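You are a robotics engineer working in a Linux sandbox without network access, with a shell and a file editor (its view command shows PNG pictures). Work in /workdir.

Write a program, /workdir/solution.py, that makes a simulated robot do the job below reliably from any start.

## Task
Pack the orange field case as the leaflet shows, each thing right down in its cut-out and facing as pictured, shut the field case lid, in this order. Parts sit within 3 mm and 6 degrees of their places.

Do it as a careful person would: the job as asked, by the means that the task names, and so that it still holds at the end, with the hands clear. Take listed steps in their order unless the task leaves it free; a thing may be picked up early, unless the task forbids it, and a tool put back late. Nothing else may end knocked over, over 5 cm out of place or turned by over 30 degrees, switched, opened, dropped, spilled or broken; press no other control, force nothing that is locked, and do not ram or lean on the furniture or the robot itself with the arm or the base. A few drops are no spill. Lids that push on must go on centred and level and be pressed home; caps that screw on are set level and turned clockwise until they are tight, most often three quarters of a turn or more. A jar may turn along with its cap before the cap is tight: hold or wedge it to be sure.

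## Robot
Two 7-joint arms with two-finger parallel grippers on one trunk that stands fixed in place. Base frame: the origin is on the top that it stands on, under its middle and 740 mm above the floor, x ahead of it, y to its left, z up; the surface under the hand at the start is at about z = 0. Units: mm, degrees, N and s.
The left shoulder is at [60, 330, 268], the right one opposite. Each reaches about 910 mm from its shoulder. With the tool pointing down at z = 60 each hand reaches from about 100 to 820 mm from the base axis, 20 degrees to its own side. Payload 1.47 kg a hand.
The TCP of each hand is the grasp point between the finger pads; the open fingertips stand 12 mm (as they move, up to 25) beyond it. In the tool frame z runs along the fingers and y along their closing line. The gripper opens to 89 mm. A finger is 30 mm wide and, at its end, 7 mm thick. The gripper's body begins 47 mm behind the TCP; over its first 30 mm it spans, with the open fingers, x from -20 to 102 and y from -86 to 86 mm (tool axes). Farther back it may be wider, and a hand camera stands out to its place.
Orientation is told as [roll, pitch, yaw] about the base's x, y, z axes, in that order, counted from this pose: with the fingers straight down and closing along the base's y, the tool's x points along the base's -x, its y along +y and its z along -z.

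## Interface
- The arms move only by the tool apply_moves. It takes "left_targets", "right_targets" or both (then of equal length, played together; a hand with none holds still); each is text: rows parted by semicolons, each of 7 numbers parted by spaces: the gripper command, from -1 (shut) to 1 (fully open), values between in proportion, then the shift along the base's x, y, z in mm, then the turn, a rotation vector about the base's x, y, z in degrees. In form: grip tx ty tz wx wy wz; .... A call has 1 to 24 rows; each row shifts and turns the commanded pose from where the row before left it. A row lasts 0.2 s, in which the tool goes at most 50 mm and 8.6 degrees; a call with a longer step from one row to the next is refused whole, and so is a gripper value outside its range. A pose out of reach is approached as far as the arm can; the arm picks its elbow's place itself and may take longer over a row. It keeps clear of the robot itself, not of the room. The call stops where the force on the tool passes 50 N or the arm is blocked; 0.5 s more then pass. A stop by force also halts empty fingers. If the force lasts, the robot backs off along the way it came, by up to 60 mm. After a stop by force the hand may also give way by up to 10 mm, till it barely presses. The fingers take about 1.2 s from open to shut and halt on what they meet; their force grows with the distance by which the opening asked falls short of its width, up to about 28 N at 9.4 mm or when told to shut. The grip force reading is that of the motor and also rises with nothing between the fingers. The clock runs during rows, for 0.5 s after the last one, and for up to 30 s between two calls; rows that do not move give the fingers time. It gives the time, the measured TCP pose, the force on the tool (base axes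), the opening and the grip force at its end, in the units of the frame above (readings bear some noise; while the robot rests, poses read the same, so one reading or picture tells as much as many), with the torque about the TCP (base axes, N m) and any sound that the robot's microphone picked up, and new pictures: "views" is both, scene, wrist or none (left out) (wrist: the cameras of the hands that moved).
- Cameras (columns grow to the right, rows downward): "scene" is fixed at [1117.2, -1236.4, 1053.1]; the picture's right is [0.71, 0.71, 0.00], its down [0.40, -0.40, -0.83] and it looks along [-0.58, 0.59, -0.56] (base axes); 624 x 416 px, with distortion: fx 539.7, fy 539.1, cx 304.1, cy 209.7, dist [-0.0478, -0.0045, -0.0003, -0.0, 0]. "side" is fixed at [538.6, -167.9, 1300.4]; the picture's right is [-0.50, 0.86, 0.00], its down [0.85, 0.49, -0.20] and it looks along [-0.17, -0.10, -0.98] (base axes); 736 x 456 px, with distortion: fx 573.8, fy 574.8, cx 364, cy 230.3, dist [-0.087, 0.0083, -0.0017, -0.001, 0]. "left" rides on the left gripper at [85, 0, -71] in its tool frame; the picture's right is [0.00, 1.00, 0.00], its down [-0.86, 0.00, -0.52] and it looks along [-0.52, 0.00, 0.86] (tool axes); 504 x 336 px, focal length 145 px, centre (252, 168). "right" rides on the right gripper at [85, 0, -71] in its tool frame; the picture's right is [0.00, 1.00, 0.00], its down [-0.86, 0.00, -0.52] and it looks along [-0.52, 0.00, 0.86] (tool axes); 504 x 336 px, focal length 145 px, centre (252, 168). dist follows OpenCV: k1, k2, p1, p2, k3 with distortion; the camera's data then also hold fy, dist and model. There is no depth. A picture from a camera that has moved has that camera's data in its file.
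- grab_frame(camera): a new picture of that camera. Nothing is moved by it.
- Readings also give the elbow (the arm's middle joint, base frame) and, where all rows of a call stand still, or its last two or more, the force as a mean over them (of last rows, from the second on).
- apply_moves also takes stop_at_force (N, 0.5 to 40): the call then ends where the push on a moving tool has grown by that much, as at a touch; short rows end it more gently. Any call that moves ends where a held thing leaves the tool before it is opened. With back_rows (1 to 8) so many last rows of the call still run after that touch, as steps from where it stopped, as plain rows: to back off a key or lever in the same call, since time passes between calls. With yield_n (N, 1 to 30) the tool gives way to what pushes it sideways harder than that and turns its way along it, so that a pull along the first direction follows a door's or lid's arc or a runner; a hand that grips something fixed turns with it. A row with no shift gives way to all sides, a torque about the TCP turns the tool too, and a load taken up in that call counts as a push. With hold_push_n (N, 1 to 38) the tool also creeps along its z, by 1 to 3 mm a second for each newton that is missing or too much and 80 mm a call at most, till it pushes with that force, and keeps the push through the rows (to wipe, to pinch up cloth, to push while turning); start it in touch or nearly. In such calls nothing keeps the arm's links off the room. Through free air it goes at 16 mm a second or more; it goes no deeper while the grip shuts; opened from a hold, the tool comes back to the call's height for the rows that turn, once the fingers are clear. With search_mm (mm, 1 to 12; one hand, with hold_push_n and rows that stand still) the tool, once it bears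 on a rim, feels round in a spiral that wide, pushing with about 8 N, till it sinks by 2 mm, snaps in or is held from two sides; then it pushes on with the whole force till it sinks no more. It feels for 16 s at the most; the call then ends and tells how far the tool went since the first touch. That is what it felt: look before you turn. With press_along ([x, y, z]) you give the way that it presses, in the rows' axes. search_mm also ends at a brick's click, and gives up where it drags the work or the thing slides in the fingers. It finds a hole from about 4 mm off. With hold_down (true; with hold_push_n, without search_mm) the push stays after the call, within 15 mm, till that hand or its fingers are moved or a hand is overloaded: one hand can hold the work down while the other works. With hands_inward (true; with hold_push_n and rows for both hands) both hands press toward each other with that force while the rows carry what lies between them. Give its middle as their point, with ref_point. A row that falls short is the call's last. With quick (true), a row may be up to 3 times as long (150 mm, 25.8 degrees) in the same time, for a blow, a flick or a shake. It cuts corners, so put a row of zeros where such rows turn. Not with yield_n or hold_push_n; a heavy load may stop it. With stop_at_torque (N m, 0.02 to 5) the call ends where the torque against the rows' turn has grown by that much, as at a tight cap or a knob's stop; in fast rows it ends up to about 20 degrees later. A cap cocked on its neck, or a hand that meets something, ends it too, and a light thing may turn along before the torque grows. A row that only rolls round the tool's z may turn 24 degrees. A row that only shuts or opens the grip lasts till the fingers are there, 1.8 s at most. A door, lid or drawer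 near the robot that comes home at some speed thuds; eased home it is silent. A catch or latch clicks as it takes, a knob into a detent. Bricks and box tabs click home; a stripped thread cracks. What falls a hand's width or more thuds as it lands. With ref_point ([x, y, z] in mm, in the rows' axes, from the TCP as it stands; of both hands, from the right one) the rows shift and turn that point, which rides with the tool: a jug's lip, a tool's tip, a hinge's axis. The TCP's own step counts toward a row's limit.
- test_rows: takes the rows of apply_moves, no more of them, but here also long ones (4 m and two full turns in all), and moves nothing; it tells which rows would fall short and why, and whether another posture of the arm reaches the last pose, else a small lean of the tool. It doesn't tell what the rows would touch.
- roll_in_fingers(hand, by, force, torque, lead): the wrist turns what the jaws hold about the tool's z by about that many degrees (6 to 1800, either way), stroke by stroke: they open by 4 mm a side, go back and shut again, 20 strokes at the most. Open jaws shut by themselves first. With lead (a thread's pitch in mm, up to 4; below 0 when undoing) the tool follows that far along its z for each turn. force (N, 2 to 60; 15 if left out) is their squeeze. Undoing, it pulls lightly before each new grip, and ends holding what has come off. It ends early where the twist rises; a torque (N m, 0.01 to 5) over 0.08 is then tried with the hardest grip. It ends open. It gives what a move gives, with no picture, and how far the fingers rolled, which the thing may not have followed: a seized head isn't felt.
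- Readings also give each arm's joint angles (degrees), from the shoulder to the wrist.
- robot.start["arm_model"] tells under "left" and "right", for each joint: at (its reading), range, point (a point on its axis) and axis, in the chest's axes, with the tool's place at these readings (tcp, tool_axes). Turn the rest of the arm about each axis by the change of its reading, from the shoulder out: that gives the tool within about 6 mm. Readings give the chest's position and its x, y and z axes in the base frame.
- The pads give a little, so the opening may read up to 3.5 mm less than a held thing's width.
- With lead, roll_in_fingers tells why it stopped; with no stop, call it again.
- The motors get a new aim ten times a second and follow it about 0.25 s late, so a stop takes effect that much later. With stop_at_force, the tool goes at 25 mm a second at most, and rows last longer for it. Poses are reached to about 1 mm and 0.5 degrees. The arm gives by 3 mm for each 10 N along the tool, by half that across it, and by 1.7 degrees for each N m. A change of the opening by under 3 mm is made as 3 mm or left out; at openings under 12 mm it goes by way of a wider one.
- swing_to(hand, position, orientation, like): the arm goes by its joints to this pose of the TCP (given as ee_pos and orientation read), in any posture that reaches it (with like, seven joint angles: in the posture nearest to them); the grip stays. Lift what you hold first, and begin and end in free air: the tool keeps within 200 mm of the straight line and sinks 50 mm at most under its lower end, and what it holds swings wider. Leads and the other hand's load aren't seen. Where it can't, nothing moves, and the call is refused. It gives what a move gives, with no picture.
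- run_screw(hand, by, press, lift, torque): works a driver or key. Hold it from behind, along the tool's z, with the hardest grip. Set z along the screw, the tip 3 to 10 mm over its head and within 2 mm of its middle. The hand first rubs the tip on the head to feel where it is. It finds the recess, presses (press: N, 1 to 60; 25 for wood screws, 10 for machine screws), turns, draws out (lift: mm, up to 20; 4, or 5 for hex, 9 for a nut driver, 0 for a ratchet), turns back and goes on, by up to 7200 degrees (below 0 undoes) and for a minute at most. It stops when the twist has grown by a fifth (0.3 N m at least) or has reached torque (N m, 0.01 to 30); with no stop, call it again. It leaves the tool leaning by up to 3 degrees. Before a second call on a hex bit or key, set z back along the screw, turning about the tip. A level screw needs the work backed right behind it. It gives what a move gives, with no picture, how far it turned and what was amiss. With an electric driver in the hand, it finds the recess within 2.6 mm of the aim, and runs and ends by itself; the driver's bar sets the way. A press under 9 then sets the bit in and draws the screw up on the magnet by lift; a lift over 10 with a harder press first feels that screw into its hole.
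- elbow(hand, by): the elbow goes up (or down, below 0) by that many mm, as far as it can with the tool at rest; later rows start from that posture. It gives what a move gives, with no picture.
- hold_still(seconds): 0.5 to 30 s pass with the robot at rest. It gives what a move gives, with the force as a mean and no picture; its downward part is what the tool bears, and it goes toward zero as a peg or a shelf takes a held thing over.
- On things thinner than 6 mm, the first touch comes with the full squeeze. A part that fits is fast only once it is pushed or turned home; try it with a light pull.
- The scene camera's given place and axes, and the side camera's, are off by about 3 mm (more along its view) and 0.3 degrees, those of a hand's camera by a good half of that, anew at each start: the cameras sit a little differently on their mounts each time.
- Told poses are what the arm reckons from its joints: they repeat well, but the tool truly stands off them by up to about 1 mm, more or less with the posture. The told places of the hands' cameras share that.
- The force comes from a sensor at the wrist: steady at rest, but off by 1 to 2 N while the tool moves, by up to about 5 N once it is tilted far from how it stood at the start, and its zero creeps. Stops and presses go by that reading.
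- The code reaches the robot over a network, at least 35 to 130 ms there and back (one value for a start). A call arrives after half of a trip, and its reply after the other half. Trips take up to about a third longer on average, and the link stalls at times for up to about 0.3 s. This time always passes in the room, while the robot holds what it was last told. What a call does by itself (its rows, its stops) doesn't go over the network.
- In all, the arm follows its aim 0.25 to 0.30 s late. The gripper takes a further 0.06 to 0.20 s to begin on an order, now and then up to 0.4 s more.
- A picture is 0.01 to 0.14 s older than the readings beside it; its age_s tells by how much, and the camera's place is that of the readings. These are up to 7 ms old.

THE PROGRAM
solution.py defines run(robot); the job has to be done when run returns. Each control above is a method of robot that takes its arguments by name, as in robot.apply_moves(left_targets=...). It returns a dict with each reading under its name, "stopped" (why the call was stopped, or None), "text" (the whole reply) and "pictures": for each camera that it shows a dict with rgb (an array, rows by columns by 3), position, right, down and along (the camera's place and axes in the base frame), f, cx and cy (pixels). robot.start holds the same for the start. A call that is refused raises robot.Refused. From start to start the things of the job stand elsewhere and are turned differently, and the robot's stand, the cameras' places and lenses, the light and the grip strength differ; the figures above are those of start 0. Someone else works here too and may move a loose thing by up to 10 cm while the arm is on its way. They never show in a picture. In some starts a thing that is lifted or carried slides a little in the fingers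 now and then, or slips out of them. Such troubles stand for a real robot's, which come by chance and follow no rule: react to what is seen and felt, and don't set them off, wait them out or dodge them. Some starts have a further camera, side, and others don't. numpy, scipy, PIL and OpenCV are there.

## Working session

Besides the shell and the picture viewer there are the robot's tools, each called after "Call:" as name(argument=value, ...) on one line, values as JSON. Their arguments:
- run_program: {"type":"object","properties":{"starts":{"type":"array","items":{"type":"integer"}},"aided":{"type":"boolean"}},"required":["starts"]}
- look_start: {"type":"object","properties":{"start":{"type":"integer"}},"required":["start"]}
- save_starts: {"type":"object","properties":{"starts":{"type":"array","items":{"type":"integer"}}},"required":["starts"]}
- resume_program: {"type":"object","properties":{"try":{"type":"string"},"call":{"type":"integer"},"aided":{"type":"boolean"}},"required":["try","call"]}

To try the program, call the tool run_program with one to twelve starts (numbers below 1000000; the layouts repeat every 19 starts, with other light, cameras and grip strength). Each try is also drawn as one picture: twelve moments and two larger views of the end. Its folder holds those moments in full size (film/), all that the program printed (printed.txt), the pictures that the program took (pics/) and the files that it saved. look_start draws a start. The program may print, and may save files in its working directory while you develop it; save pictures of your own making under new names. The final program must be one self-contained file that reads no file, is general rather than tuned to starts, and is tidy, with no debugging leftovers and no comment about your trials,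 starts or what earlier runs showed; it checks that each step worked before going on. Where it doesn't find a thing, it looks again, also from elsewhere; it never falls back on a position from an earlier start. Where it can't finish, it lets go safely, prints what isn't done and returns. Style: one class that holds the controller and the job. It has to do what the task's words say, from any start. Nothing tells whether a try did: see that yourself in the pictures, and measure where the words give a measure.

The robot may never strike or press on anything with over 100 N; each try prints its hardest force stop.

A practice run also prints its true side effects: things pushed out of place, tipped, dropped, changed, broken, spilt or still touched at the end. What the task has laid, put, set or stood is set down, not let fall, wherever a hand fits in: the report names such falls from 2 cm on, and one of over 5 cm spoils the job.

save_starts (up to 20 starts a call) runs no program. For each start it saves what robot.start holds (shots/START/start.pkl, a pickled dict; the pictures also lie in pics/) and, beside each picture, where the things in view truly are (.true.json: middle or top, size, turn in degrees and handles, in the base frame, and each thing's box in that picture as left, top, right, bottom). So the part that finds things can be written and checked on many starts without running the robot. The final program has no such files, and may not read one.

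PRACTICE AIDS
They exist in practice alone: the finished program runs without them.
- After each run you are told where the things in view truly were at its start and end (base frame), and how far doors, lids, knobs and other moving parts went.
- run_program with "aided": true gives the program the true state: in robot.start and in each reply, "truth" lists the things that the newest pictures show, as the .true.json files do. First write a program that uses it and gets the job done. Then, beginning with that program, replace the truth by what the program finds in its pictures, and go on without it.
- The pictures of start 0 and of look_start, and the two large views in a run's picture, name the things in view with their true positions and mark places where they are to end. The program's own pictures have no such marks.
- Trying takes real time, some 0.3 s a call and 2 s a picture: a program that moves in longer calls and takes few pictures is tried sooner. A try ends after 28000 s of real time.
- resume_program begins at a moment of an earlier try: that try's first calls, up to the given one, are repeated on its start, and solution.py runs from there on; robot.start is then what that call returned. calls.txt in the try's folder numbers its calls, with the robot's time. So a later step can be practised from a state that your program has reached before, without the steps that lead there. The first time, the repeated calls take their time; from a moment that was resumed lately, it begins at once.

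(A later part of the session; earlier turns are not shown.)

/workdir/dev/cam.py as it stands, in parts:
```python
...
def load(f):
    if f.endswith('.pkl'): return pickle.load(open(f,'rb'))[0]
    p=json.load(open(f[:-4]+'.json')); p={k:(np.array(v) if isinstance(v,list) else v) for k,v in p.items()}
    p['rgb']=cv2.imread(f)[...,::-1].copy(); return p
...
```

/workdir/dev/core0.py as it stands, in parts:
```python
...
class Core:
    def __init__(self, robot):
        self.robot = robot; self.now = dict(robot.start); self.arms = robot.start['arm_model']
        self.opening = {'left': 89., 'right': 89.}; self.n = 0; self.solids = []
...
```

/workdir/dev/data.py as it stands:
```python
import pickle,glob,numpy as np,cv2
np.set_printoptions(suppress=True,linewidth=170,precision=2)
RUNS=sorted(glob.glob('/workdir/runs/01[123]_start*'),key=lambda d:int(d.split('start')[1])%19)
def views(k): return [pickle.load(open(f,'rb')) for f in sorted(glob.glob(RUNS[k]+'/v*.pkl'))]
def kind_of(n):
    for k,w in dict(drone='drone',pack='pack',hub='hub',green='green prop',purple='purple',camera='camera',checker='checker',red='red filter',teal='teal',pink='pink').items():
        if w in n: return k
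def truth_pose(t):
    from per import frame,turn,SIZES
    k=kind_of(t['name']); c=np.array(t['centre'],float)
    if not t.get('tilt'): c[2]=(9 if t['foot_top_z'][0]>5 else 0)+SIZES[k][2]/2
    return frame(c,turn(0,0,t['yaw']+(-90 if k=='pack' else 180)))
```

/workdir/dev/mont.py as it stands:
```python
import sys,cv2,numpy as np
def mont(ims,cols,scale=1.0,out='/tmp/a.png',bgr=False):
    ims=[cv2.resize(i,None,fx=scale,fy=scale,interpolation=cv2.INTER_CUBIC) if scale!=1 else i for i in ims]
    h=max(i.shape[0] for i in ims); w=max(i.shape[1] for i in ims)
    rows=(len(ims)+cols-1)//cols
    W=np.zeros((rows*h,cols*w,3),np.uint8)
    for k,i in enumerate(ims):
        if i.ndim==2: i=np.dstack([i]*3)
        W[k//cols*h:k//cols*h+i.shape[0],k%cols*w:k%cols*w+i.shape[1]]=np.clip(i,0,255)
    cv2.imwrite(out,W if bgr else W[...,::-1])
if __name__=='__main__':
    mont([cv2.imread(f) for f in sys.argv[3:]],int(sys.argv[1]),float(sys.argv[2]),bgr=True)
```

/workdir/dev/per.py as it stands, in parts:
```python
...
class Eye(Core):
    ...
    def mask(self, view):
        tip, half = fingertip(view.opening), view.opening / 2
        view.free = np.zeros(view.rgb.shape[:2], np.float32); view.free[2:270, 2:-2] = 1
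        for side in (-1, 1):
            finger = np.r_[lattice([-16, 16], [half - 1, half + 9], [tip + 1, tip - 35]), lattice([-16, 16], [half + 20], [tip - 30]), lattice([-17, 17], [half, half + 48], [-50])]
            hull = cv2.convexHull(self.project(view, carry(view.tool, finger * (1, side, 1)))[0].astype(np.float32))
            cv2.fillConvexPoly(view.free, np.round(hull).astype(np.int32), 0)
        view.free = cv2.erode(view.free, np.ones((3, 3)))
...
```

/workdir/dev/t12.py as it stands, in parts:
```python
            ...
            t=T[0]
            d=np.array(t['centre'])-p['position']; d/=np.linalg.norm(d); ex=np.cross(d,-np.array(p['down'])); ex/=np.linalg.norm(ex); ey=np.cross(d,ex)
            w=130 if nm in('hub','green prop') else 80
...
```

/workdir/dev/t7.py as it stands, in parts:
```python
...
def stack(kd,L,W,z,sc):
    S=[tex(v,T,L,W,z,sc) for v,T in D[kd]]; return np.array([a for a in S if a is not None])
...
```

View /tmp/a.png

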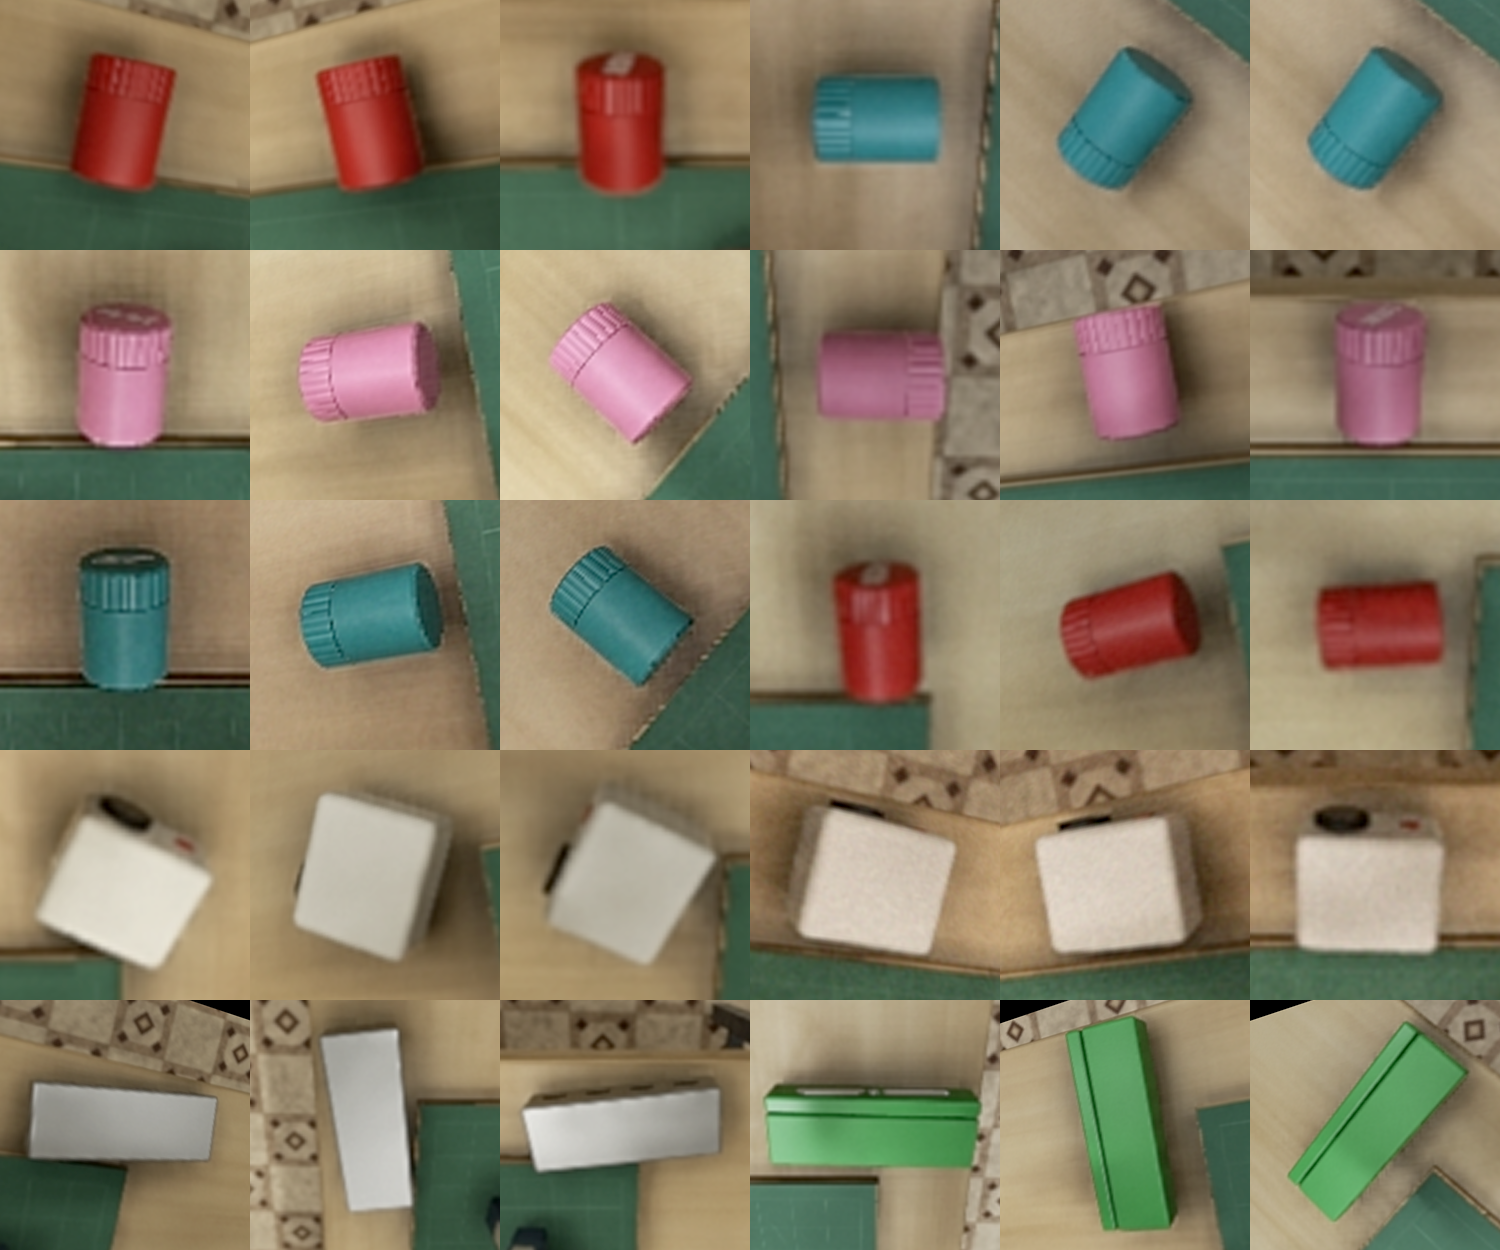

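```bash
mkdir -p /workdir/src; cd /workdir/src; cat > 1_head.py <<'E'
"""Packs the field case as its leaflet shows and shuts the lid.

Everything is measured with the right hand's camera. Poses are 4 x 4 matrices in the base frame, in mm
and degrees. A thing's own frame has z up and x toward its front; the case's frame lies on the table
under its middle, with x toward the handle.
"""
from types import SimpleNamespace as Record

import cv2
import numpy as np
from scipy.optimize import least_squares
from scipy.spatial.transform import Rotation

# Heights above the table, and the case's dimensions.
BOARD, FLOOR, FOAM, RIM = 9., 31., 51., 53.
TRAY, HINGE, LID_OPEN, PLAY = (202.4, 292.4), (-108., 0., 53.), 102., 1.6

# The leaflet, in its order: thing, its cut-out in the case's frame, the way it faces.
LEAFLET = [('drone', -63, -76, -90),
           ('pack', 15, -126, 0), ('pack', 15, -88, 0), ('pack', 15, -50, 0), ('pack', 15, -12, 0),
           ('hub', 81, -70, -90),
           ('green box', -80, 76, -90), ('purple box', -40, 76, -90),
           ('camera', 8, 46, -90), ('checker', 8, 110, -90),
           ('red pot', 66, 34, 0), ('teal pot', 66, 77, 0), ('pink pot', 66, 120, 0)]

# Colours: hue and its spread, least and most saturation, least and most brightness.
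COLOURS = {'mat': (144, 14, .22, .65, .08, .55), 'wood': (37, 5, .27, .55, .2, .95), 'orange': (19, 6, .62, 1, .15, 1),
           'black': (0, 180, 0, .4, 0, .27), 'white': (0, 180, 0, .1, .45, 1), 'cream': (40, 10, .1, .2, .6, 1),
           'olive': (120, 22, .1, .21, .3, .85), 'blue': (214, 16, .14, .6, .08, 1), 'green': (120, 7, .38, .9, .15, .9),
           'purple': (274, 14, .22, .8, .1, 1), 'yellow': (49, 5, .5, 1, .25, 1), 'red': (2, 6, .45, 1, .15, 1),
           'teal': (178, 10, .25, .9, .12, .9), 'pink': (336, 14, .15, .6, .25, 1)}

# Things: size, colour, how well the colour holds on their walls, the flat top (length, width, height),
# and the marks on it (colour, x, y, z, length, width, turn; a turn of None is a disc).
PROPELLER = [('white', 21.2, 1, 18.5, 33.5, 7.4, 4), ('white', -21.2, -1, 18.5, 33.5, 7.4, 4), ('white', 0, 0, 18.5, 5.6, 5.6, None)]
LABEL = [('white', 0, 0, 19, 18, 6, 0)]
THINGS = {
    'drone': ((120, 55, 38), 'olive', .3, (106, 32, 16),
              [('cream', -8, 0, 19, 74.6, 18, 0)] + [('black', -17.5, y, 18, 50, 8, 0) for y in (-21, 21)]),
    'pack': ((74, 19, 35), 'blue', .5, (72.5, 18, 17), [('white', 32.5, 0, 17.5, 9, 12, 0)]),
    'hub': ((96, 22, 36), 'white', 0, (93.5, 19.5, 18), [('black', x, 0, 18, 11.5, 4.6, 0) for x in (-33, -11, 11, 33)]),
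    'green box': ((104, 22, 37), 'green', 1, (102.5, 21.3, 18), PROPELLER),
    'purple box': ((104, 22, 37), 'purple', 1, (102.5, 21.3, 18), PROPELLER),
    'camera': ((44, 28, 41), 'white', 0, (42.5, 26.7, 17.5), [('black', 8, 0, 20.5, 18, 18, None), ('red', -13, 0, 18.7, 6.5, 6.5, None)]),
    'checker': ((52, 26, 36), 'yellow', 1, (51, 25.5, 17), [('olive', 7, 0, 17.5, 30, 16, 0), ('black', -17, 0, 18, 8, 8, None)]),
    'red pot': ((28, 28, 38), 'red', 1, (27, 27, 18.5), LABEL),
    'teal pot': ((28, 28, 38), 'teal', 1, (27, 27, 18.5), LABEL),
    'pink pot': ((28, 28, 38), 'pink', 1, (27, 27, 18.5), LABEL)}

DOWN = np.diag([-1., 1., -1.])


def turn(*vector):
    return Rotation.from_rotvec(np.array(vector, float), degrees=True).as_matrix()


def frame(position=(0, 0, 0), axes=np.eye(3)):
    pose = np.eye(4)
    pose[:3, :3], pose[:3, 3] = axes, position
    return pose


def nudge(change):
    """Poses from rows of a shift and a rotation vector."""
    change = np.asarray(change, float)
    pose = np.tile(np.eye(4), change.shape[:-1] + (1, 1))
    axes = Rotation.from_rotvec(change[..., 3:].reshape(-1, 3), degrees=True).as_matrix()
    pose[..., :3, :3], pose[..., :3, 3] = axes.reshape(change.shape[:-1] + (3, 3)), change[..., :3]
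    return pose


def moved(pose, change):
    """The pose shifted along, and turned on the spot about, the base's axes."""
    step = nudge(change)
    result = step @ pose
    result[..., :3, 3] = pose[..., :3, 3] + step[..., :3, 3]
    return result


def difference(pose, origin):
    """The change that moves origin to pose."""
    twist = Rotation.from_matrix(pose[:3, :3] @ origin[:3, :3].T).as_rotvec(degrees=True)
    return np.r_[pose[:3, 3] - origin[:3, 3], twist]


def tool_pose(position, angles=(0, 0, 180)):
    return frame(position, Rotation.from_euler('xyz', angles, degrees=True).as_matrix() @ DOWN)


def tool_angles(pose):
    return Rotation.from_matrix(pose[:3, :3] @ DOWN).as_euler('xyz', degrees=True)


def aim(pose, vectors):
    return np.asarray(vectors) @ np.swapaxes(pose[..., :3, :3], -1, -2)


def carry(pose, points):
    return aim(pose, points) + pose[..., None, :3, 3]


def lattice(xs, ys, zs):
    return np.stack(np.meshgrid(xs, ys, zs, indexing='ij'), -1).reshape(-1, 3).astype(float)


def unit(vectors):
    return vectors / (np.linalg.norm(vectors, axis=-1, keepdims=True) + 1e-12)


def fingertip(opening):
    """How far the fingertips stand beyond the TCP."""
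    return np.sqrt(55 ** 2 - (opening / 2 - 9) ** 2) - 30


def outline(length, width, disc, step, corner):
    """Points on the border of a rectangle or disc, with their outward directions."""
    if disc:
        angles = np.linspace(0, 2 * np.pi, max(8, int(np.pi * length / step)), endpoint=False)
        normals = np.c_[np.cos(angles), np.sin(angles), 0 * angles]
        return normals * length / 2, normals
    points, normals = [], []
    for normal in np.array([(1., 0, 0), (-1, 0, 0), (0, 1, 0), (0, -1, 0)]):
        out, along = (length, width) if normal[0] else (width, length)
        reach = max(along / 2 - corner, along / 6)
        for place in np.linspace(-reach, reach, max(2, int(along / step))):
            points.append(normal * out / 2 + place * np.cross(normal, (0, 0, 1)))
            normals.append(normal)
    return np.array(points), np.array(normals)


def sample(image, pixels, mode=cv2.INTER_LINEAR):
    flat = pixels.reshape(-1, 2).astype(np.float32)
    values = cv2.remap(image, np.resize(flat, (len(flat) // 1024 + 1, 1024, 2)), None, mode)
    return values.reshape(-1, *image.shape[2:])[:len(flat)].reshape(pixels.shape[:-1] + image.shape[2:])


class Setback(Exception):
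    """A step did not work out."""


class Packer:
    def __init__(self, robot):
        self.robot = robot
        self.now = dict(robot.start)
        self.arms = robot.start['arm_model']
        self.random = np.random.default_rng(0)
        self.opening = {'left': 89., 'right': 89.}
        self.mount, self.white = np.eye(4), np.ones(3, np.float32)
        self.case = self.board = None
        self.things = []
        self.models = {kind: self.model(kind) for kind in THINGS}

E
cat > 2_models.py <<'E'
    # ---- What the things and the case look like

    def model(self, kind):
        size, colour, walls, top, marks = THINGS[kind]
        model = Record(half=np.divide(size, 2), colour=colour, walls=walls, top=top, marks=marks, round=kind.endswith('pot'))
        step = np.sqrt(np.dot(size, np.roll(size, 1)) / 300)
        points, normals, areas = [], [], []
        for normal in np.r_[np.eye(3), -np.eye(3)]:
            fine = step * (.6 if normal[2] > 0 else 1)
            counts = np.where(normal, 1, np.ceil(np.divide(size, fine))).astype(int)
            face = lattice(*[(np.arange(n) + .5) * 2 / n - 1 for n in counts]) + normal
            face += self.random.uniform(-.5, .5, face.shape) / counts * (normal == 0)
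            area = np.prod(np.where(normal, 1, np.divide(size, counts)))
            outward = np.tile(normal, (len(face), 1))
            if model.round and normal[2]:
                inside = np.hypot(*face[:, :2].T) < 1
                face, outward = face[inside], outward[inside]
            elif model.round:
                outward = unit(face * (1, 1, 0))
                face[:, :2], area = outward[:, :2], area * np.pi / 4
            points.append(face * model.half)
            normals.append(outward)
            areas.append(np.full(len(face), area))
        model.points, model.normals, model.areas = map(np.concatenate, (points, normals, areas))
        model.points[:, 2] = np.minimum(model.points[:, 2], top[2])
        model.colours = np.full(len(model.points), list(COLOURS).index(colour))
        for mark in marks if not model.round else ():
            on_mark = (model.normals[:, 2] > 0) & self.covers(mark, model.points)
            model.colours[on_mark], model.points[on_mark, 2] = list(COLOURS).index(mark[0]), mark[3]
        return model

    @staticmethod
    def covers(mark, points):
        _, x, y, _, length, width, angle = mark
        local = abs((points - (x, y, 0)) @ turn(0, 0, angle or 0))[..., :2] / (length / 2, width / 2)
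        return np.linalg.norm(local, 2 if angle is None else np.inf, axis=-1) < 1

    def place(self, slot):
        """The pose of the thing that sits in this cut-out."""
        kind, x, y, yaw = LEAFLET[slot]
        return self.case @ frame((x, y, FLOOR + self.models[kind].half[2]), turn(0, 0, yaw))

    def case_edges(self):
        """The tray's inner rim and the rims of the cut-outs, each point with its cut-out's number or -1."""
        points, normals = outline(*TRAY, False, 5, 12)
        parts = [(points + (0, 0, RIM), normals, np.full(len(points), -1))]
        for slot, (kind, x, y, yaw) in enumerate(LEAFLET):
            model = self.models[kind]
            points, normals = outline(*(2 * model.half[:2] + PLAY), model.round, 5, 4)
            pose = frame((x, y, FOAM), turn(0, 0, yaw))
            parts.append((carry(pose, points), aim(pose, normals), np.full(len(points), slot)))
        return [np.concatenate(part) for part in zip(*parts)]

    def case_solids(self):
        """Boxes (pose, half size) for the body, the handle and the hollow lid with its tab."""
        lid = self.case @ frame(HINGE, turn(0, -LID_OPEN, 0))
        body = [((0, 0, FOAM / 2), (105, 150, FOAM / 2)), ((117, 0, 24), (12, 56, 12))]
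        tray = [((108, 0, 27.5), (105, 150, 4.5)), ((211, 0, 16), (2, 150, 16)), ((5, 0, 16), (2, 150, 16)),
                ((108, 148, 16), (105, 2, 16)), ((108, -148, 16), (105, 2, 16)), ((221, 0, 16), (8, 25, 4))]
        return [(base @ frame(middle), np.array(half, float)) for base, boxes in ((self.case, body), (lid, tray)) for middle, half in boxes]

    def thing_solids(self, but=(), margin=0.):
        return [(thing.pose, self.models[thing.kind].half + margin) for thing in self.things
                if thing.pose is not None and not any(thing is other for other in but)]

E
cat > 3_see.py <<'E'
    # ---- Pictures

    def make_view(self, picture, tool, opening):
        left, _, right = np.linalg.svd(np.c_[picture['right'], picture['down'], picture['along']])
        view = Record(rgb=picture['rgb'].astype(np.float32), camera=frame(picture['position'], left @ right), tool=tool,
                      focal=picture['f'], centre=np.array([picture['cx'], picture['cy']]) - .5, opening=opening, evidence=None)
        self.mask_gripper(view)
        return view

    def mask_gripper(self, view):
        tip, half = fingertip(view.opening), view.opening / 2
        view.free = np.zeros(view.rgb.shape[:2], np.float32)
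        view.free[2:round(view.centre[1] + .7 * view.focal), 2:-2] = 1
        finger = np.r_[lattice([-16, 16], [half - .5, half + 9], [tip + 1, tip - 35]), lattice([-16, 16], [half + 20], [tip - 30]),
                       lattice([-17, 17], [half, half + 44], [-50])]
        for side in (-1, 1):
            hull = cv2.convexHull(self.project(view, carry(view.tool, finger * (1, side, 1))).astype(np.float32))
            cv2.fillConvexPoly(view.free, np.round(hull).astype(np.int32), 0)
        view.free = cv2.erode(view.free, np.ones((3, 3)))

    def eye(self, view):
        return (view.camera @ self.mount)[:3, 3]

    def project(self, view, points, mount=None):
        camera = view.camera @ (self.mount if mount is None else mount)
        local = (points - camera[:3, 3]) @ camera[:3, :3]
        pixels = view.centre + view.focal * local[..., :2] / np.maximum(local[..., 2:], 1e-3)
        return np.clip(pixels, 0, np.subtract(view.free.shape[::-1], 1))

    def visible(self, view, points, solids):
        """Which points the picture shows, past the gripper and the solids."""
        eye = self.eye(view)
        clear = sample(view.free, self.project(view, points)) > .99
        for pose, half in solids:
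            start, way = (eye - pose[:3, 3]) @ pose[:3, :3], (points[clear] - eye) @ pose[:3, :3] + 1e-9
            near, far = (-half * np.sign(way) - start) / way, (half * np.sign(way) - start) / way
            clear[clear] = np.maximum(near.max(-1), 0) > np.minimum(far.min(-1), 1)
        return clear

    def evidence(self, view):
        """For each colour, how much each pixel speaks for it; the maps are stacked one below the other."""
        if view.evidence is None:
            rgb = cv2.GaussianBlur(view.rgb, (0, 0), .6) / self.white / 255
            hue, saturation, value = np.moveaxis(cv2.cvtColor(rgb, cv2.COLOR_RGB2HSV), -1, 0)
            hue_noise, saturation_noise = 2.5 + .4 / (saturation * value + .005), .02 + .008 / (value + .02)
            likelihoods = []
            for middle, spread, pale, rich, dark, bright in COLOURS.values():
                misfit = (np.maximum(abs((hue - middle + 180) % 360 - 180) - spread, 0) / hue_noise) ** 2
                misfit += ((saturation - np.clip(saturation, pale, rich)) / saturation_noise) ** 2
                misfit += ((value - np.clip(value, dark, max(bright, 2 * (bright == 1)))) / .05) ** 2
                likelihoods.append((1 + misfit / 4) ** -3)
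            shares = np.array(likelihoods, np.float32) / (sum(likelihoods) + .1)
            view.evidence = np.concatenate((np.minimum(shares, .8) - .3) * 2 * view.free).astype(np.float32)
        return view.evidence

    def edge_matches(self, view, image, points, normals, reach, signed=False):
        """The strongest edge across each outline point: its pixel, the way across it and its strength."""
        pixels = self.project(view, points)
        way = unit(self.project(view, points + normals[1]) - pixels)[:, ::-1] * (1, -1)
        way *= np.sign(((self.project(view, points + normals[0]) - pixels) * way).sum(1))[:, None]
        steps = np.arange(-reach - 1.5, reach + 1.6, .5)
        line, aside = pixels[:, None] + way[:, None] * steps[:, None], (way[:, ::-1] * (1, -1))[:, None]
        profile = sum(sample(image, line + k * aside, cv2.INTER_CUBIC) for k in (-1, 0, 1)) / 3
        slope = profile[:, 4:] - profile[:, :-4]
        slope = slope if signed else np.linalg.norm(slope, axis=-1)
        before, here, after, steps = slope[:, :-2], slope[:, 1:-1], slope[:, 2:], steps[3:-3]
        crests = here * (here >= before) * (here >= after)
        best = np.arange(len(points)), (crests * np.exp(-.125 * (steps / reach) ** 2)).argmax(1)
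        shift = .25 * (before - after)[best] / np.minimum((before - 2 * here + after)[best], -1e-6)
        return pixels + way * (steps[best[1]] + np.clip(shift, -.25, .25))[:, None], way, crests[best]

    # ---- Finding the case

    def spot_case(self, view):
        """Searches the picture for a grey tray with an orange rim; gives the score and the pose."""
        cell, reach = 3., np.arange(-62, 63)
        columns = np.arange(-700, 300, cell)
        ground = lattice(np.arange(60, 800, cell), columns, [FOAM]).reshape(-1, len(columns), 3)
        pixels = self.project(view, ground)
        rgb, free = sample(view.rgb, pixels), sample(view.free, pixels)
        red, green, _ = np.moveaxis(rgb + 4, -1, 0)
        orange = cv2.GaussianBlur(np.clip(3 * (red - green) / (red + green) - .45, 0, .5) * free, (0, 0), 1)
        grey = np.clip(1.5 - 5 * np.ptp(rgb, axis=-1) / (rgb.max(-1) + 60), 0, 1) * free
        best = -1, None
        for yaw in range(-44, 45, 2):
            local = abs(lattice(reach, reach, [0]) @ turn(0, 0, yaw) * cell)[:, :2].reshape(len(reach), -1, 2)
            edge = (local - np.divide(TRAY, 2)).max(-1)
            ring, inside, outside = (np.float32(mask / mask.sum()) for mask in (abs(edge - 2.5) < 2.5, edge < -4, abs(edge - 15) < 6))
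            score = 3 * cv2.filter2D(orange, -1, ring - inside) + cv2.filter2D(grey, -1, inside - outside)
            index = np.unravel_index(score.argmax(), score.shape)
            if score[index] > best[0]:
                best = score[index], frame((*ground[index][:2], 0), turn(0, 0, yaw))
        return best

    def rim_matches(self, view, reach):
        local, normals, slots = self.case_edges()
        points, out = carry(self.case, local), aim(self.case, normals)
        directions, tray = (out, np.cross(out, (0, 0, 1))), slots < 0
        orange = self.edge_matches(view, view.rgb[..., 0] - .5 * view.rgb[..., 1], points, directions, reach, True)
        bright = self.edge_matches(view, view.rgb.mean(-1), points, directions, reach, True)
        seen, way = np.where(tray[:, None], orange[0], bright[0]), orange[1]
        wall, breadth = (((self.project(view, points + step) - self.project(view, points)) * way).sum(1)
                         for step in ((0, 0, FLOOR - FOAM), 5 * out))
        shown = self.visible(view, points + (0, 0, .5), self.thing_solids(margin=3) + self.case_solids()[2:]) & (breadth > 1.2)
        usable = np.where(tray, orange[2] > 15, (bright[2] > 7) & (wall < -3.5) & (reach < 3.5)) & shown
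        return local[usable], seen[usable], way[usable], tray[usable], shown[tray].sum()

    def fit_case(self, views, reaches, calibrate=False):
        """Fits the case to its rims, and with it the camera's mount if asked; gives the share of the tray's rim that fits."""
        def misfits(x):
            case = self.case @ nudge([x[0], x[1], 0, 0, 0, x[2]])
            mount = self.mount @ nudge(x[5:11]) if calibrate else self.mount
            shifts = x[11:].reshape(-1, 3) if calibrate else np.zeros(len(views))
            rows = [((self.project(view, carry(case, local) + shift, mount) - seen) * way).sum(1) + np.where(tray, x[3], x[4])
                    for view, shift, (local, seen, way, tray, _) in zip(views, shifts, matches)]
            return np.concatenate(rows + [x[:3] * .01, x[3:5] * 2, x[5:11] * .05, x[11:] * 1.5])

        for reach in reaches:
            matches = [self.rim_matches(view, reach) for view in views]
            fit = least_squares(misfits, np.zeros(11 + 3 * len(views) if calibrate else 5), loss='soft_l1', f_scale=reach / 8, max_nfev=15)
            self.case = self.case @ nudge([*fit.x[:2], 0, 0, 0, fit.x[2]])
            if calibrate:
                self.mount = self.mount @ nudge(fit.x[5:11])
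        tray = np.concatenate([match[3] for match in matches])
        return (abs(fit.fun[:len(tray)][tray]) < .5).sum() / max(sum(match[4] for match in matches), 20)

    def balance_white(self, views):
        """Takes the grey floor of the drone's cut-out for white."""
        floor = carry(self.place(0), lattice(np.linspace(-40, 40, 9), np.linspace(-20, 8, 5), [-19]))
        rgb = np.concatenate([sample(view.rgb, self.project(view, floor))[self.visible(view, floor, [])] for view in views])
        rgb = rgb[rgb[:, 1] >= np.median(rgb[:, 1])] + 1
        self.white = np.clip(np.median(rgb / rgb[:, 1:2], 0), .85, 1.15).astype(np.float32)
        for view in views:
            view.evidence = None

    # ---- Finding the things

    def match(self, kind, poses, views, solids, thin=1):
        """How well the pictures bear out poses (groups by members): the evidence and the most that it could be."""
        model = self.models[kind]
        points, normals, areas, colours = (a[::thin] for a in (model.points, model.normals, model.areas, model.colours))
        evidence, most = np.zeros((2,) + poses.shape[:2])
        for view in views:
            eyes = ((self.eye(view) - poses[..., :3, 3])[..., None, :] @ poses[..., :3, :3])[..., 0, :]
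            shown = (((eyes[:, :1] - points) * normals).sum(-1) > -15) & self.visible(view, carry(poses[:, 0], points), solids)
            shown = shown * np.where(poses[:, 0, 2, :3] @ normals.T > .5, 1, model.walls)
            used = shown.any(0)
            if used.any():
                facing = np.maximum(eyes @ normals[used].T - (points * normals)[used].sum(1), 0)
                distance = np.sqrt((eyes ** 2).sum(-1)[..., None] - 2 * eyes @ points[used].T + (points[used] ** 2).sum(1))
                weights = (shown * areas)[:, None, used] * facing / distance ** 3
                pixels = self.project(view, carry(poses, points[used]))
                pixels[..., 1] += colours[used] * len(view.free)
                evidence += (weights * sample(self.evidence(view), pixels)).sum(-1)
                most += weights.sum(-1)
        return evidence, most

    def climb(self, kind, poses, views, solids, spread, rounds):
        """Improves the poses by random search, dropping the poorer ones round by round; gives the best and its score."""
        for k in range(rounds):
            members = int(np.clip(600 / len(poses), 20, 120))
            changes = self.random.normal(size=(len(poses), members, 6)) * np.multiply(spread, .72 ** k)
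            changes[:, 0] = 0
            scores = self.match(kind, moved(poses[:, None], changes), views, solids, 3 if len(poses) > 8 else 1)[0]
            elite = np.argsort(-scores)[:, :max(2, members // 10)]
            poses = moved(poses, np.take_along_axis(changes, elite[..., None], 1).mean(1))
            scores = self.match(kind, poses[:, None], views, solids)[0][:, 0]
            poses = poses[np.argsort(-scores)[:max(1, int(.6 * len(poses)))]]
        return poses[0], scores.max()

    def agreement(self, kind, pose, views, solids):
        """The share of the thing's visible skin that has the right colour, and how much of it is seen (mm2 at 200 mm)."""
        evidence, most = (value.item() for value in self.match(kind, pose[None, None], views, solids))
        return (evidence / max(most, 1e-9) + .6) / 1.6, most * 200 ** 2

    def rests(self, kind):
        """The ways in which the thing can rest, as turns from upright."""
        turns = [(0, 0, 0), (90, 0, 0)] + ([] if self.models[kind].round else [(0, 90, 0), (0, -90, 0), (-90, 0, 0)]) + [(180, 0, 0)]
        return [turn(*vector) for vector in turns]

    def height(self, kind, pose):
        """From the thing's middle down to its lowest point."""
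        model, up = self.models[kind], abs(pose[..., 2, :3])
        if model.round:
            return model.half[0] * np.hypot(up[..., 0], up[..., 1]) + model.half[2] * up[..., 2]
        return up @ model.half

    def seeds(self, kind, views, around, radius, count):
        """The places where the thing's colour shows from all sides."""
        model, cell = self.models[kind], 5.
        xs, ys = (np.arange(max(c - radius, low), min(c + radius, high), cell)
                  for c, low, high in zip(around, self.board[:2, 3] - (215, 520), self.board[:2, 3] + (215, 520)))
        points = lattice(xs, ys, [20, 32, 44, 60, 80, 105]).reshape(len(xs), len(ys), -1, 3)
        colours = {model.colour} | {mark[0] for mark in model.marks if kind == 'drone'} - {'black'}
        votes, weights = np.zeros((2,) + points.shape[:-1], np.float32)
        for view in views:
            maps = self.evidence(view).reshape(len(COLOURS), *view.free.shape)
            weight = self.visible(view, points, self.case_solids()[::2]) * 200 ** 2 / ((points - self.eye(view)) ** 2).sum(-1)
            votes += weight * sample(np.max([maps[list(COLOURS).index(name)] for name in colours], 0), self.project(view, points))
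            weights += weight
        votes = cv2.GaussianBlur((votes + .6 * weights) / (weights + .4), (0, 0), 1.4)
        votes[self.gaps(points, self.thing_solids()) < 4] = 0
        places = []
        while len(places) < count and votes.max() > .35:
            places.append(points[np.unravel_index(votes.argmax(), votes.shape)])
            votes[np.linalg.norm(points[..., :2] - places[-1][:2], axis=-1) < 32] = 0
        return places

    def search(self, kind, views, around, radius):
        """The best pose for a thing of this kind that isn't known yet, or None."""
        model, best, solids = self.models[kind], (0, None), self.case_solids() + self.thing_solids(margin=2)
        for seed in self.seeds(kind, views, around, radius, 4):
            near = sorted((view for view in views if self.visible(view, seed[None], solids[:3])[0]),
                          key=lambda view: np.linalg.norm(self.eye(view) - seed))[:4]
            poses = np.array([frame(seed, turn(0, 0, yaw) @ axes) for axes in self.rests(kind)[:-1] for yaw in range(0, 360, 20)])
            poses[:, 2, 3] = self.ground(seed) + self.height(kind, poses)
            nearby = [solid for solid in solids if self.gaps(seed, [solid]) < 130]
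            pose, _ = self.climb(kind, poses, near, nearby, (.3 * model.half[0] + 2,) * 2 + (3, 4, 4, 9), 10)
            share, seen = self.agreement(kind, pose, near, nearby)
            area = seen / sum(200 ** 2 / ((self.eye(view) - seed) ** 2).sum() for view in near) if near else 0
            self.dbg.append((kind, seed, share, area, pose))
            if (share - .5) * area > best[0]:
                best = (share - .5) * area, pose
            if share > .8 and model.colour != 'white':
                break
        return best[1]

    def ground(self, point):
        """The height of what lies under the point: foam, board or table."""
        for pose, half, level in ((self.case, (105, 150), FOAM), (self.board, (140, 390), BOARD)):
            if (abs((point - pose[:3, 3]) @ pose[:3, :2]) < half).all():
                return level
        return 0.

    @staticmethod
    def gaps(points, solids):
        """The distance from each point to the nearest solid, below zero inside one."""
        gap = np.full(points.shape[:-1], 999.)
        for pose, half in solids:
            beyond = abs((points - pose[:3, 3]) @ pose[:3, :3]) - half
            gap = np.minimum(gap, np.linalg.norm(np.maximum(beyond, 0), axis=-1) + np.minimum(beyond.max(-1), 0))
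        return gap

E
cd ../dev; cat > rig.py <<'E'
import glob,time,types,sys
from data import *
from mont import mont
src=''.join(open(f).read() for f in sorted(glob.glob('/workdir/src/[0-9]_*.py')))
open('/tmp/built.py','w').write(src); sys.path.insert(0,'/tmp')
from built import *
START=pickle.load(open('/workdir/shots/0/start.pkl','rb'))
CAL=pickle.load(open('/workdir/dev/cal.pkl','rb'))
NAME={'green':'green box','purple':'purple box','red':'red pot','teal':'teal pot','pink':'pink pot'}
def kname(n):
    k=kind_of(n); return NAME.get(k,k)
def setup(k):
    s=Packer(types.SimpleNamespace(start=START)); s.case,s.mount=CAL[k]; s.board=s.case.copy(); s.dbg=[]
    V=views(k); W=[s.make_view(p,p['tool'],p['width']) for p in V]
    for p,w in zip(V,W): w.tag=p['tag']; w.truth=p['truth']
    s.balance_white(W[1:5]); s.off=s.case[:3,3]-np.round(s.case[:3,3],-1)
    return s,W
def true_of(s,W,kind,pose):
    T=[t for w in W for t in w.truth if kname(t['name'])==kind and 'size' in t]
    return min(T,key=lambda t:np.linalg.norm(np.array(t['centre'])-pose[:3,3]))
def err(s,t,kind,pose):
    d=pose[:3,3]-s.off-t['centre']; tilt=np.degrees(np.arccos(np.clip(pose[2,2],-1,1)))
    yaw=np.degrees(np.arctan2(pose[1,0],pose[0,0]))-t['yaw']-(-90 if kind=='pack' else 180)
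    per=180 if kind in('hub','green box','purple box') else 360
    yaw=0 if 'pot' in kind else (yaw+per/2)%per-per/2
    return d,tilt-t.get('tilt',0),yaw
def draw(s,v,things,sc=2):
    im=cv2.resize(255*(v.rgb/255)**.8,None,fx=sc,fy=sc,interpolation=cv2.INTER_CUBIC).clip(0,255).astype(np.uint8)
    for kind,pose in things:
        h=s.models[kind].half; C=lattice([-1,1],[-1,1],[-1,1]); uv=(s.project(v,carry(pose,C*h))+.5)*sc-.5
        for i in range(8):
            for j in range(i):
                if abs(C[i]-C[j]).sum()==2: cv2.line(im,tuple(np.round(uv[i]*16).astype(int)),tuple(np.round(uv[j]*16).astype(int)),(255,0,0) if C[i,0]+C[j,0]==2 and C[i,2]+C[j,2]==2 else (255,255,0) if C[i,2]+C[j,2]==2 else (0,255,255),1,cv2.LINE_AA,4)
    return im
PAL=dict(mat=(20,70,40),wood=(110,90,60),orange=(255,120,0),black=(0,0,0),white=(255,255,255),cream=(255,240,160),olive=(150,190,150),blue=(60,120,255),green=(0,255,0),purple=(160,0,255),yellow=(255,255,0),red=(255,0,0),teal=(0,220,220),pink=(255,130,200))
def classes(s,v):
    e=s.evidence(v).reshape(len(COLOURS),*v.free.shape); im=np.array([PAL[c] for c in COLOURS],float)[e.argmax(0)]; im[e.max(0)<=0]=(90,90,110); return im
E
cat > p1.py <<'E'
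from rig import *
out=[]
for k in (0,1,5,9,13,16):
    s,W=setup(k); print(k,s.white)
    for i in (7,10): out+=[classes(s,W[i])[:275]]
    out.append(W[10].rgb[:275])
mont(out,3)
E
python p1.py
```

```text
0 [1.   1.   0.99]
1 [1.   1.   0.93]
5 [0.98 1.   0.99]
9 [1.03 1.   0.97]
13 [1.05 1.   0.95]
16 [1.05 1.   0.93]
```

View /tmp/a.png

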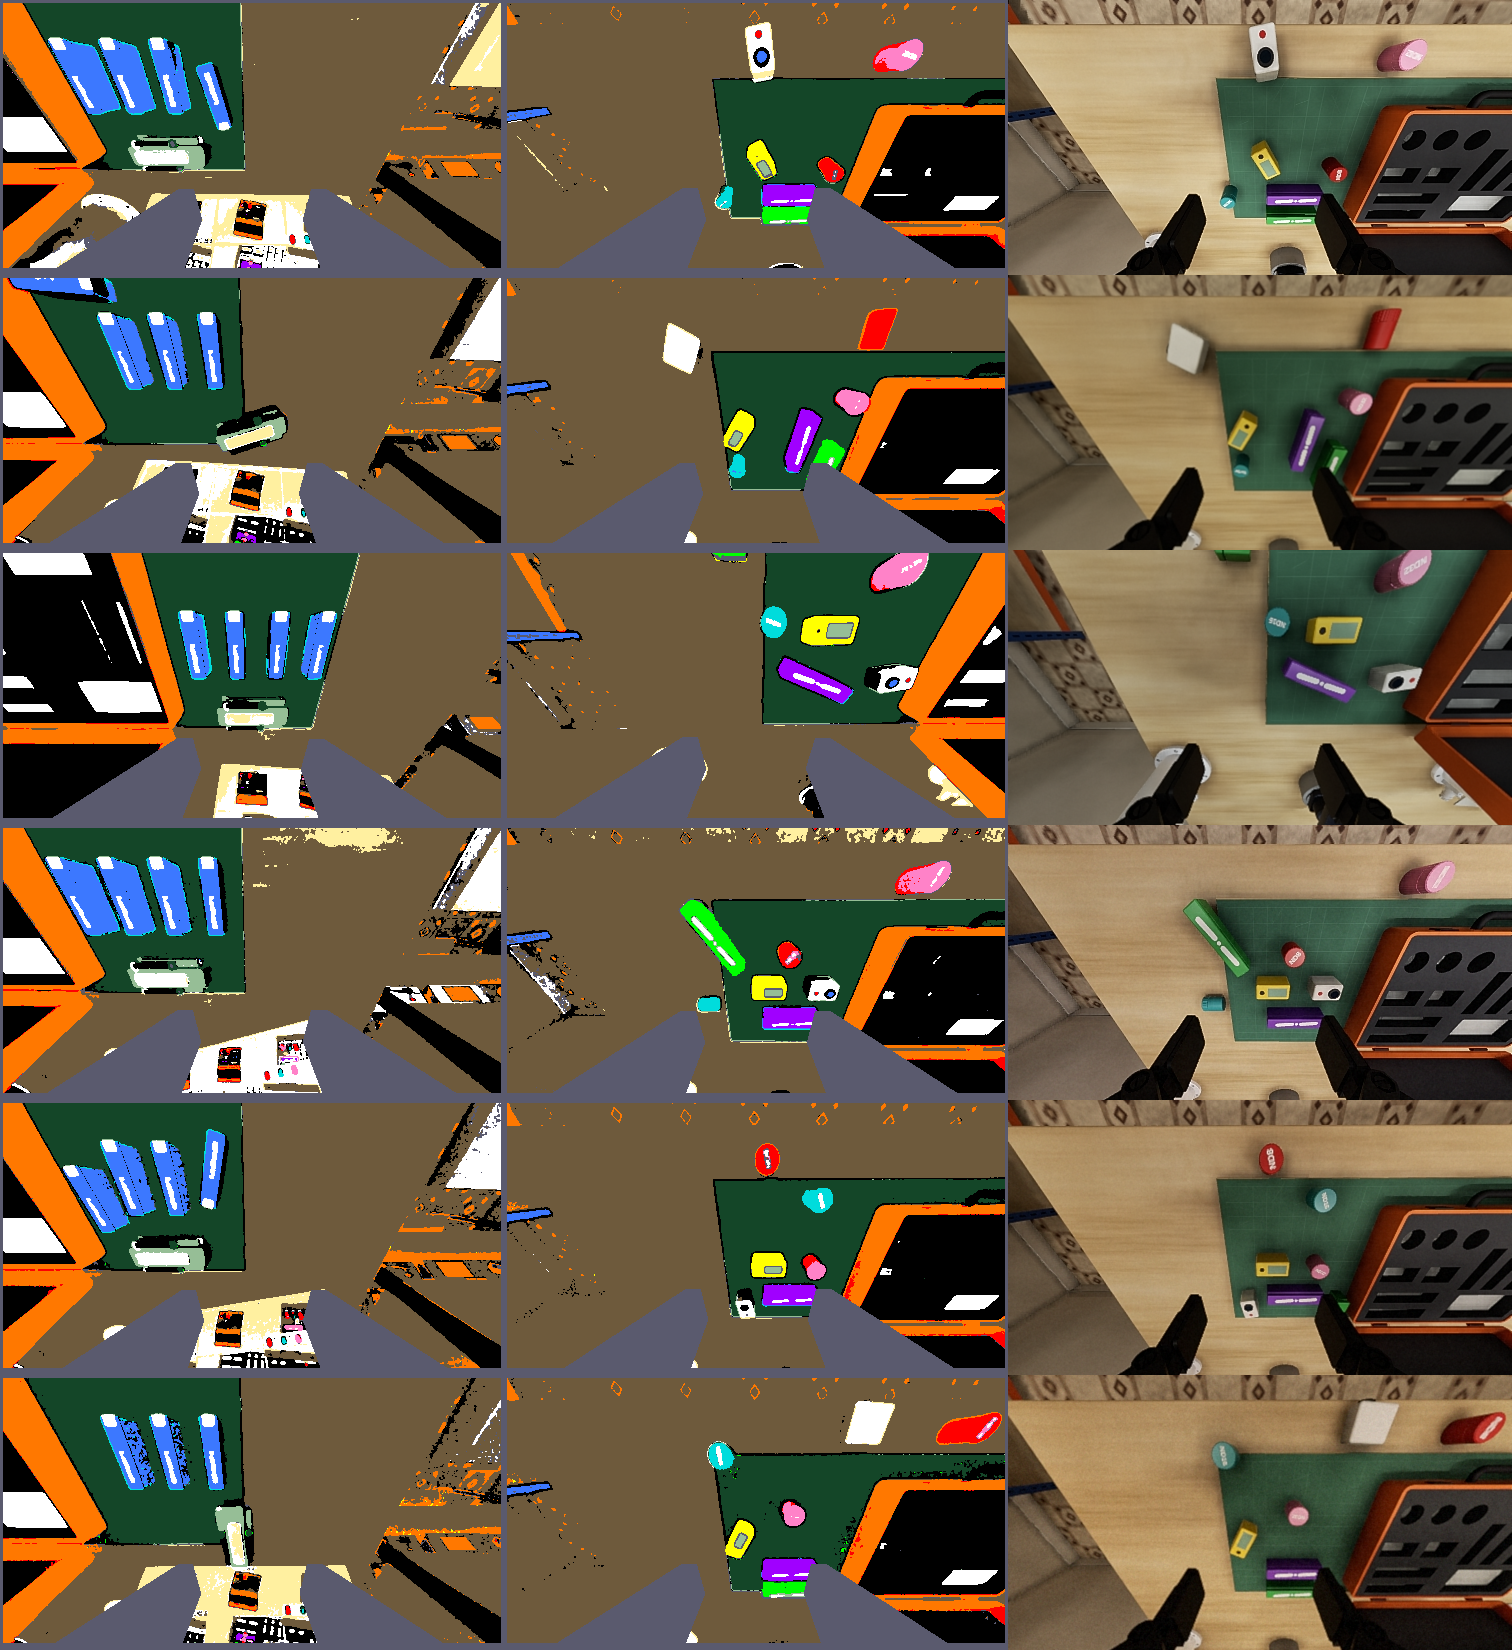

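```bash
cd /workdir/src; python - <<'E'
import re
s=open('1_head.py').read()
a=s.index('# Colours: hue'); b=s.index('# Things: size')
s=s[:a]+'''# Colours, in light and in shade: hue and its spread, least and most saturation, least and most brightness.
COLOURS = {'mat': [(144, 14, .22, .65, .08, .55)], 'wood': [(37, 5, .27, .55, .2, 1)], 'orange': [(19, 6, .62, 1, .15, 1)],
           'black': [(0, 180, 0, .4, 0, .27)], 'white': [(0, 180, 0, .1, .42, 1), (40, 10, 0, .17, .6, 1)],
           'olive': [(120, 22, .1, .21, .3, .85)], 'blue': [(214, 16, .14, .6, .08, 1)], 'green': [(120, 7, .38, .9, .15, .9)],
           'purple': [(274, 14, .22, .8, .1, 1)], 'yellow': [(49, 5, .5, 1, .25, 1)], 'teal': [(178, 10, .25, .9, .12, .9)],
           'red': [(2, 5, .4, 1, .5, 1), (4, 6, .76, 1, .1, .5)], 'pink': [(336, 12, .15, .6, .25, 1), (356, 10, .35, .64, .15, .45)]}

'''+s[b:]
s=s.replace("LABEL = [('white'","LABEL = [('text'").replace("('cream', -8","('white', -8").replace("[('white', 32.5, 0, 17.5, 9, 12, 0)]","[('white', 32.5, 0, 17.5, 9, 12, 0), ('text', -13, 0, 17, 34, 7, 0)]")
open('1_head.py','w').write(s)
s=open('2_models.py').read()
a=s.index('        for mark in marks if not'); b=s.index('        return model')
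s=s[:a]+'''        for mark in marks:
            on_mark = (model.normals[:, 2] > 0) & self.covers(mark, model.points)
            if mark[0] == 'text':
                model.areas[on_mark] = 0
            else:
                model.colours[on_mark], model.points[on_mark, 2] = list(COLOURS).index(mark[0]), mark[3]
'''+s[b:]
open('2_models.py','w').write(s)
s=open('3_see.py').read()
a=s.index('            likelihoods = []'); b=s.index('            shares =')
s=s[:a]+'''
            def likelihood(middle, spread, pale, rich, dark, bright):
                misfit = (np.maximum(abs((hue - middle + 180) % 360 - 180) - spread, 0) / hue_noise) ** 2
                misfit += ((saturation - np.clip(saturation, pale, rich)) / saturation_noise) ** 2
                misfit += ((np.minimum(value, 1) - np.clip(value, dark, bright)) / .05) ** 2
                return (1 + misfit / 4) ** -3

            likelihoods = [np.max([likelihood(*shade) for shade in shades], 0) for shades in COLOURS.values()]
'''+s[b:]
s=s.replace("""        colours = {model.colour} | {mark[0] for mark in model.marks if kind == 'drone'} - {'black'}
""","""        colours = [model.colour] + [mark[0] for mark in model.marks if mark[0] in ('white', 'olive') and mark[5] > 15]
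""")
open('3_see.py','w').write(s)
E
cd ../dev; cat > p2.py <<'E'
from rig import *
from multiprocessing import Pool
cv2.setNumThreads(1)
def job(k):
    s,W=setup(k); S=[w for w in W if w.tag in('case','survey')]; t0=time.time(); o=[]
    for kind in sorted([l[0] for l in LEAFLET],key=lambda k:THINGS[k][1] in('white','olive')):
        s.dbg=[]; pose=s.search(kind,S,s.board[:2,3],600)
        if pose is None: o.append('  %d %s NONE %s'%(k,kind,[(d[1],round(d[2],2)) for d in s.dbg])); continue
        s.things.append(Record(kind=kind,pose=pose)); t=true_of(s,W,kind,pose); d,ti,ya=err(s,t,kind,pose)
        sh=[x[2] for x in s.dbg if x[4] is pose][0]
        if abs(d).max()>4 or abs(ti)>8 or (abs(ya)>8 and t.get('tilt',0)<45) or sh<.7: o.append('  %d %-10s T%d d %s tilt %.0f yaw %.0f  %s'%(k,kind,t.get('tilt',0),d.round(1),ti,ya,[(round(x[2],2),int(x[3])) for x in s.dbg]))
    pickle.dump(s.things,open('/tmp/things%d.pkl'%k,'wb'))
    return '%d %.0fs\n'%(k,time.time()-t0)+'\n'.join(o)
if __name__=='__main__':
    with Pool(2) as p:
        for r in p.imap(job,eval(sys.argv[1])): print(r.rstrip())
E
OMP_NUM_THREADS=1 OPENBLAS_NUM_THREADS=1 python p2.py "range(6)"
```

```text
0 39s
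  0 drone      T0 d [2.6 1.7 0.4] tilt 2 yaw 0  [(0.15, 409), (0.51, 4907), (0.19, 692), (0.0, 184)]
  0 hub        T0 d [-365.1 -130.1   -9. ] tilt 86 yaw 16  [(0.84, 2852), (0.99, 1926), (0.89, 1176), (0.99, 2208)]
  0 camera     T15 d [-372.9 -663.4   -3.4] tilt 86 yaw 20  [(0.86, 1402), (1.0, 1343), (0.97, 592), (0.99, 1493)]
1 38s
  1 purple box T0 d [-0.7 -1.8 -0.3] tilt 9 yaw 2  [(0.91, 3283)]
  1 drone NONE [(array([ 375.96, -325.89,   60.  ]), 0.21), (array([ 280.96, -585.89,   80.  ]), 0.03), (array([ 235.96, -570.89,   44.  ]), 0.05), (array([ 210.96, -590.89,   44.  ]), 0.22)]
  1 hub        T90 d [-382.5   53.1    9.8] tilt 8 yaw -72  [(0.86, 2786), (0.92, 1463), (0.99, 1996), (0.98, 2278)]
  1 camera     T90 d [-336.8 -755.1    8.7] tilt 12 yaw 71  [(0.85, 1408), (0.98, 831), (1.0, 1372), (0.99, 1559)]
2 34s
  2 teal pot   T90 d [-4.9 -0.4 -2.2] tilt 9 yaw 0  [(0.77, 1063), (0.67, 906), (0.13, 234), (0.48, 736)]
  2 drone NONE [(array([ 375.39, -319.18,   60.  ]), 0.35), (array([ 325.39, -544.18,   44.  ]), 0.48), (array([ 585.39, -489.18,   32.  ]), 0.37), (array([ 325.39, -499.18,   44.  ]), 0.48)]
  2 camera     T0 d [-118.1 -264.2   23. ] tilt 93 yaw 113  [(0.92, 1285), (0.91, 1313), (0.87, 715), (0.9, 1325)]
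3 35s
  3 red pot    T0 d [-2.6  1.5 -6.2] tilt 1 yaw 0  [(0.79, 874), (0.76, 1017)]
  3 drone      T0 d [ 0.   0.  -0.3] tilt 8 yaw 4  [(0.23, 77), (0.52, 4817), (0.02, 246), (0.52, 5569)]
  3 hub        T0 d [-177.9  247.5   30.9] tilt 89 yaw 88  [(0.87, 2732), (0.94, 1234), (0.86, 2292), (0.98, 1999)]
  3 camera     T14 d [-370.9 -601.1   -6.9] tilt 74 yaw -24  [(0.99, 517), (1.0, 1411), (0.92, 441), (1.0, 1223)]
4 32s
  4 drone      T0 d [-0.8  2.9 -3.9] tilt 1 yaw -0  [(0.12, 29), (0.51, 4752), (0.21, 757), (0.52, 5251)]
  4 hub        T0 d [-183.9  246.6   26.8] tilt 95 yaw -69  [(0.88, 2673), (0.99, 1053), (0.85, 2349), (0.87, 2276)]
  4 camera     T19 d [-409.2 -577.8   -7.3] tilt 73 yaw 48  [(0.99, 481), (0.75, 1533), (0.98, 813), (0.86, 697)]
5 33s
  5 green box  T90 d [-1.2 -2.7  5.4] tilt -3 yaw -2  [(0.8, 1649)]
  5 checker    T0 d [1.1 1.  1.2] tilt 9 yaw 2  [(0.81, 2097)]
  5 drone      T0 d [-1.1  2.8 -4. ] tilt 5 yaw 1  [(0.08, 151), (0.51, 4911), (0.26, 719), (0.5, 5305)]
  5 hub        T0 d [-171.4  158.9   29.1] tilt 89 yaw 15  [(0.87, 2607), (0.97, 1095), (0.85, 2370), (0.46, 1862)]
  5 camera     T0 d [-205.6 -560.4   -6.2] tilt 78 yaw 158  [(0.97, 606), (0.75, 1172), (0.72, 379), (0.98, 976)]
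```

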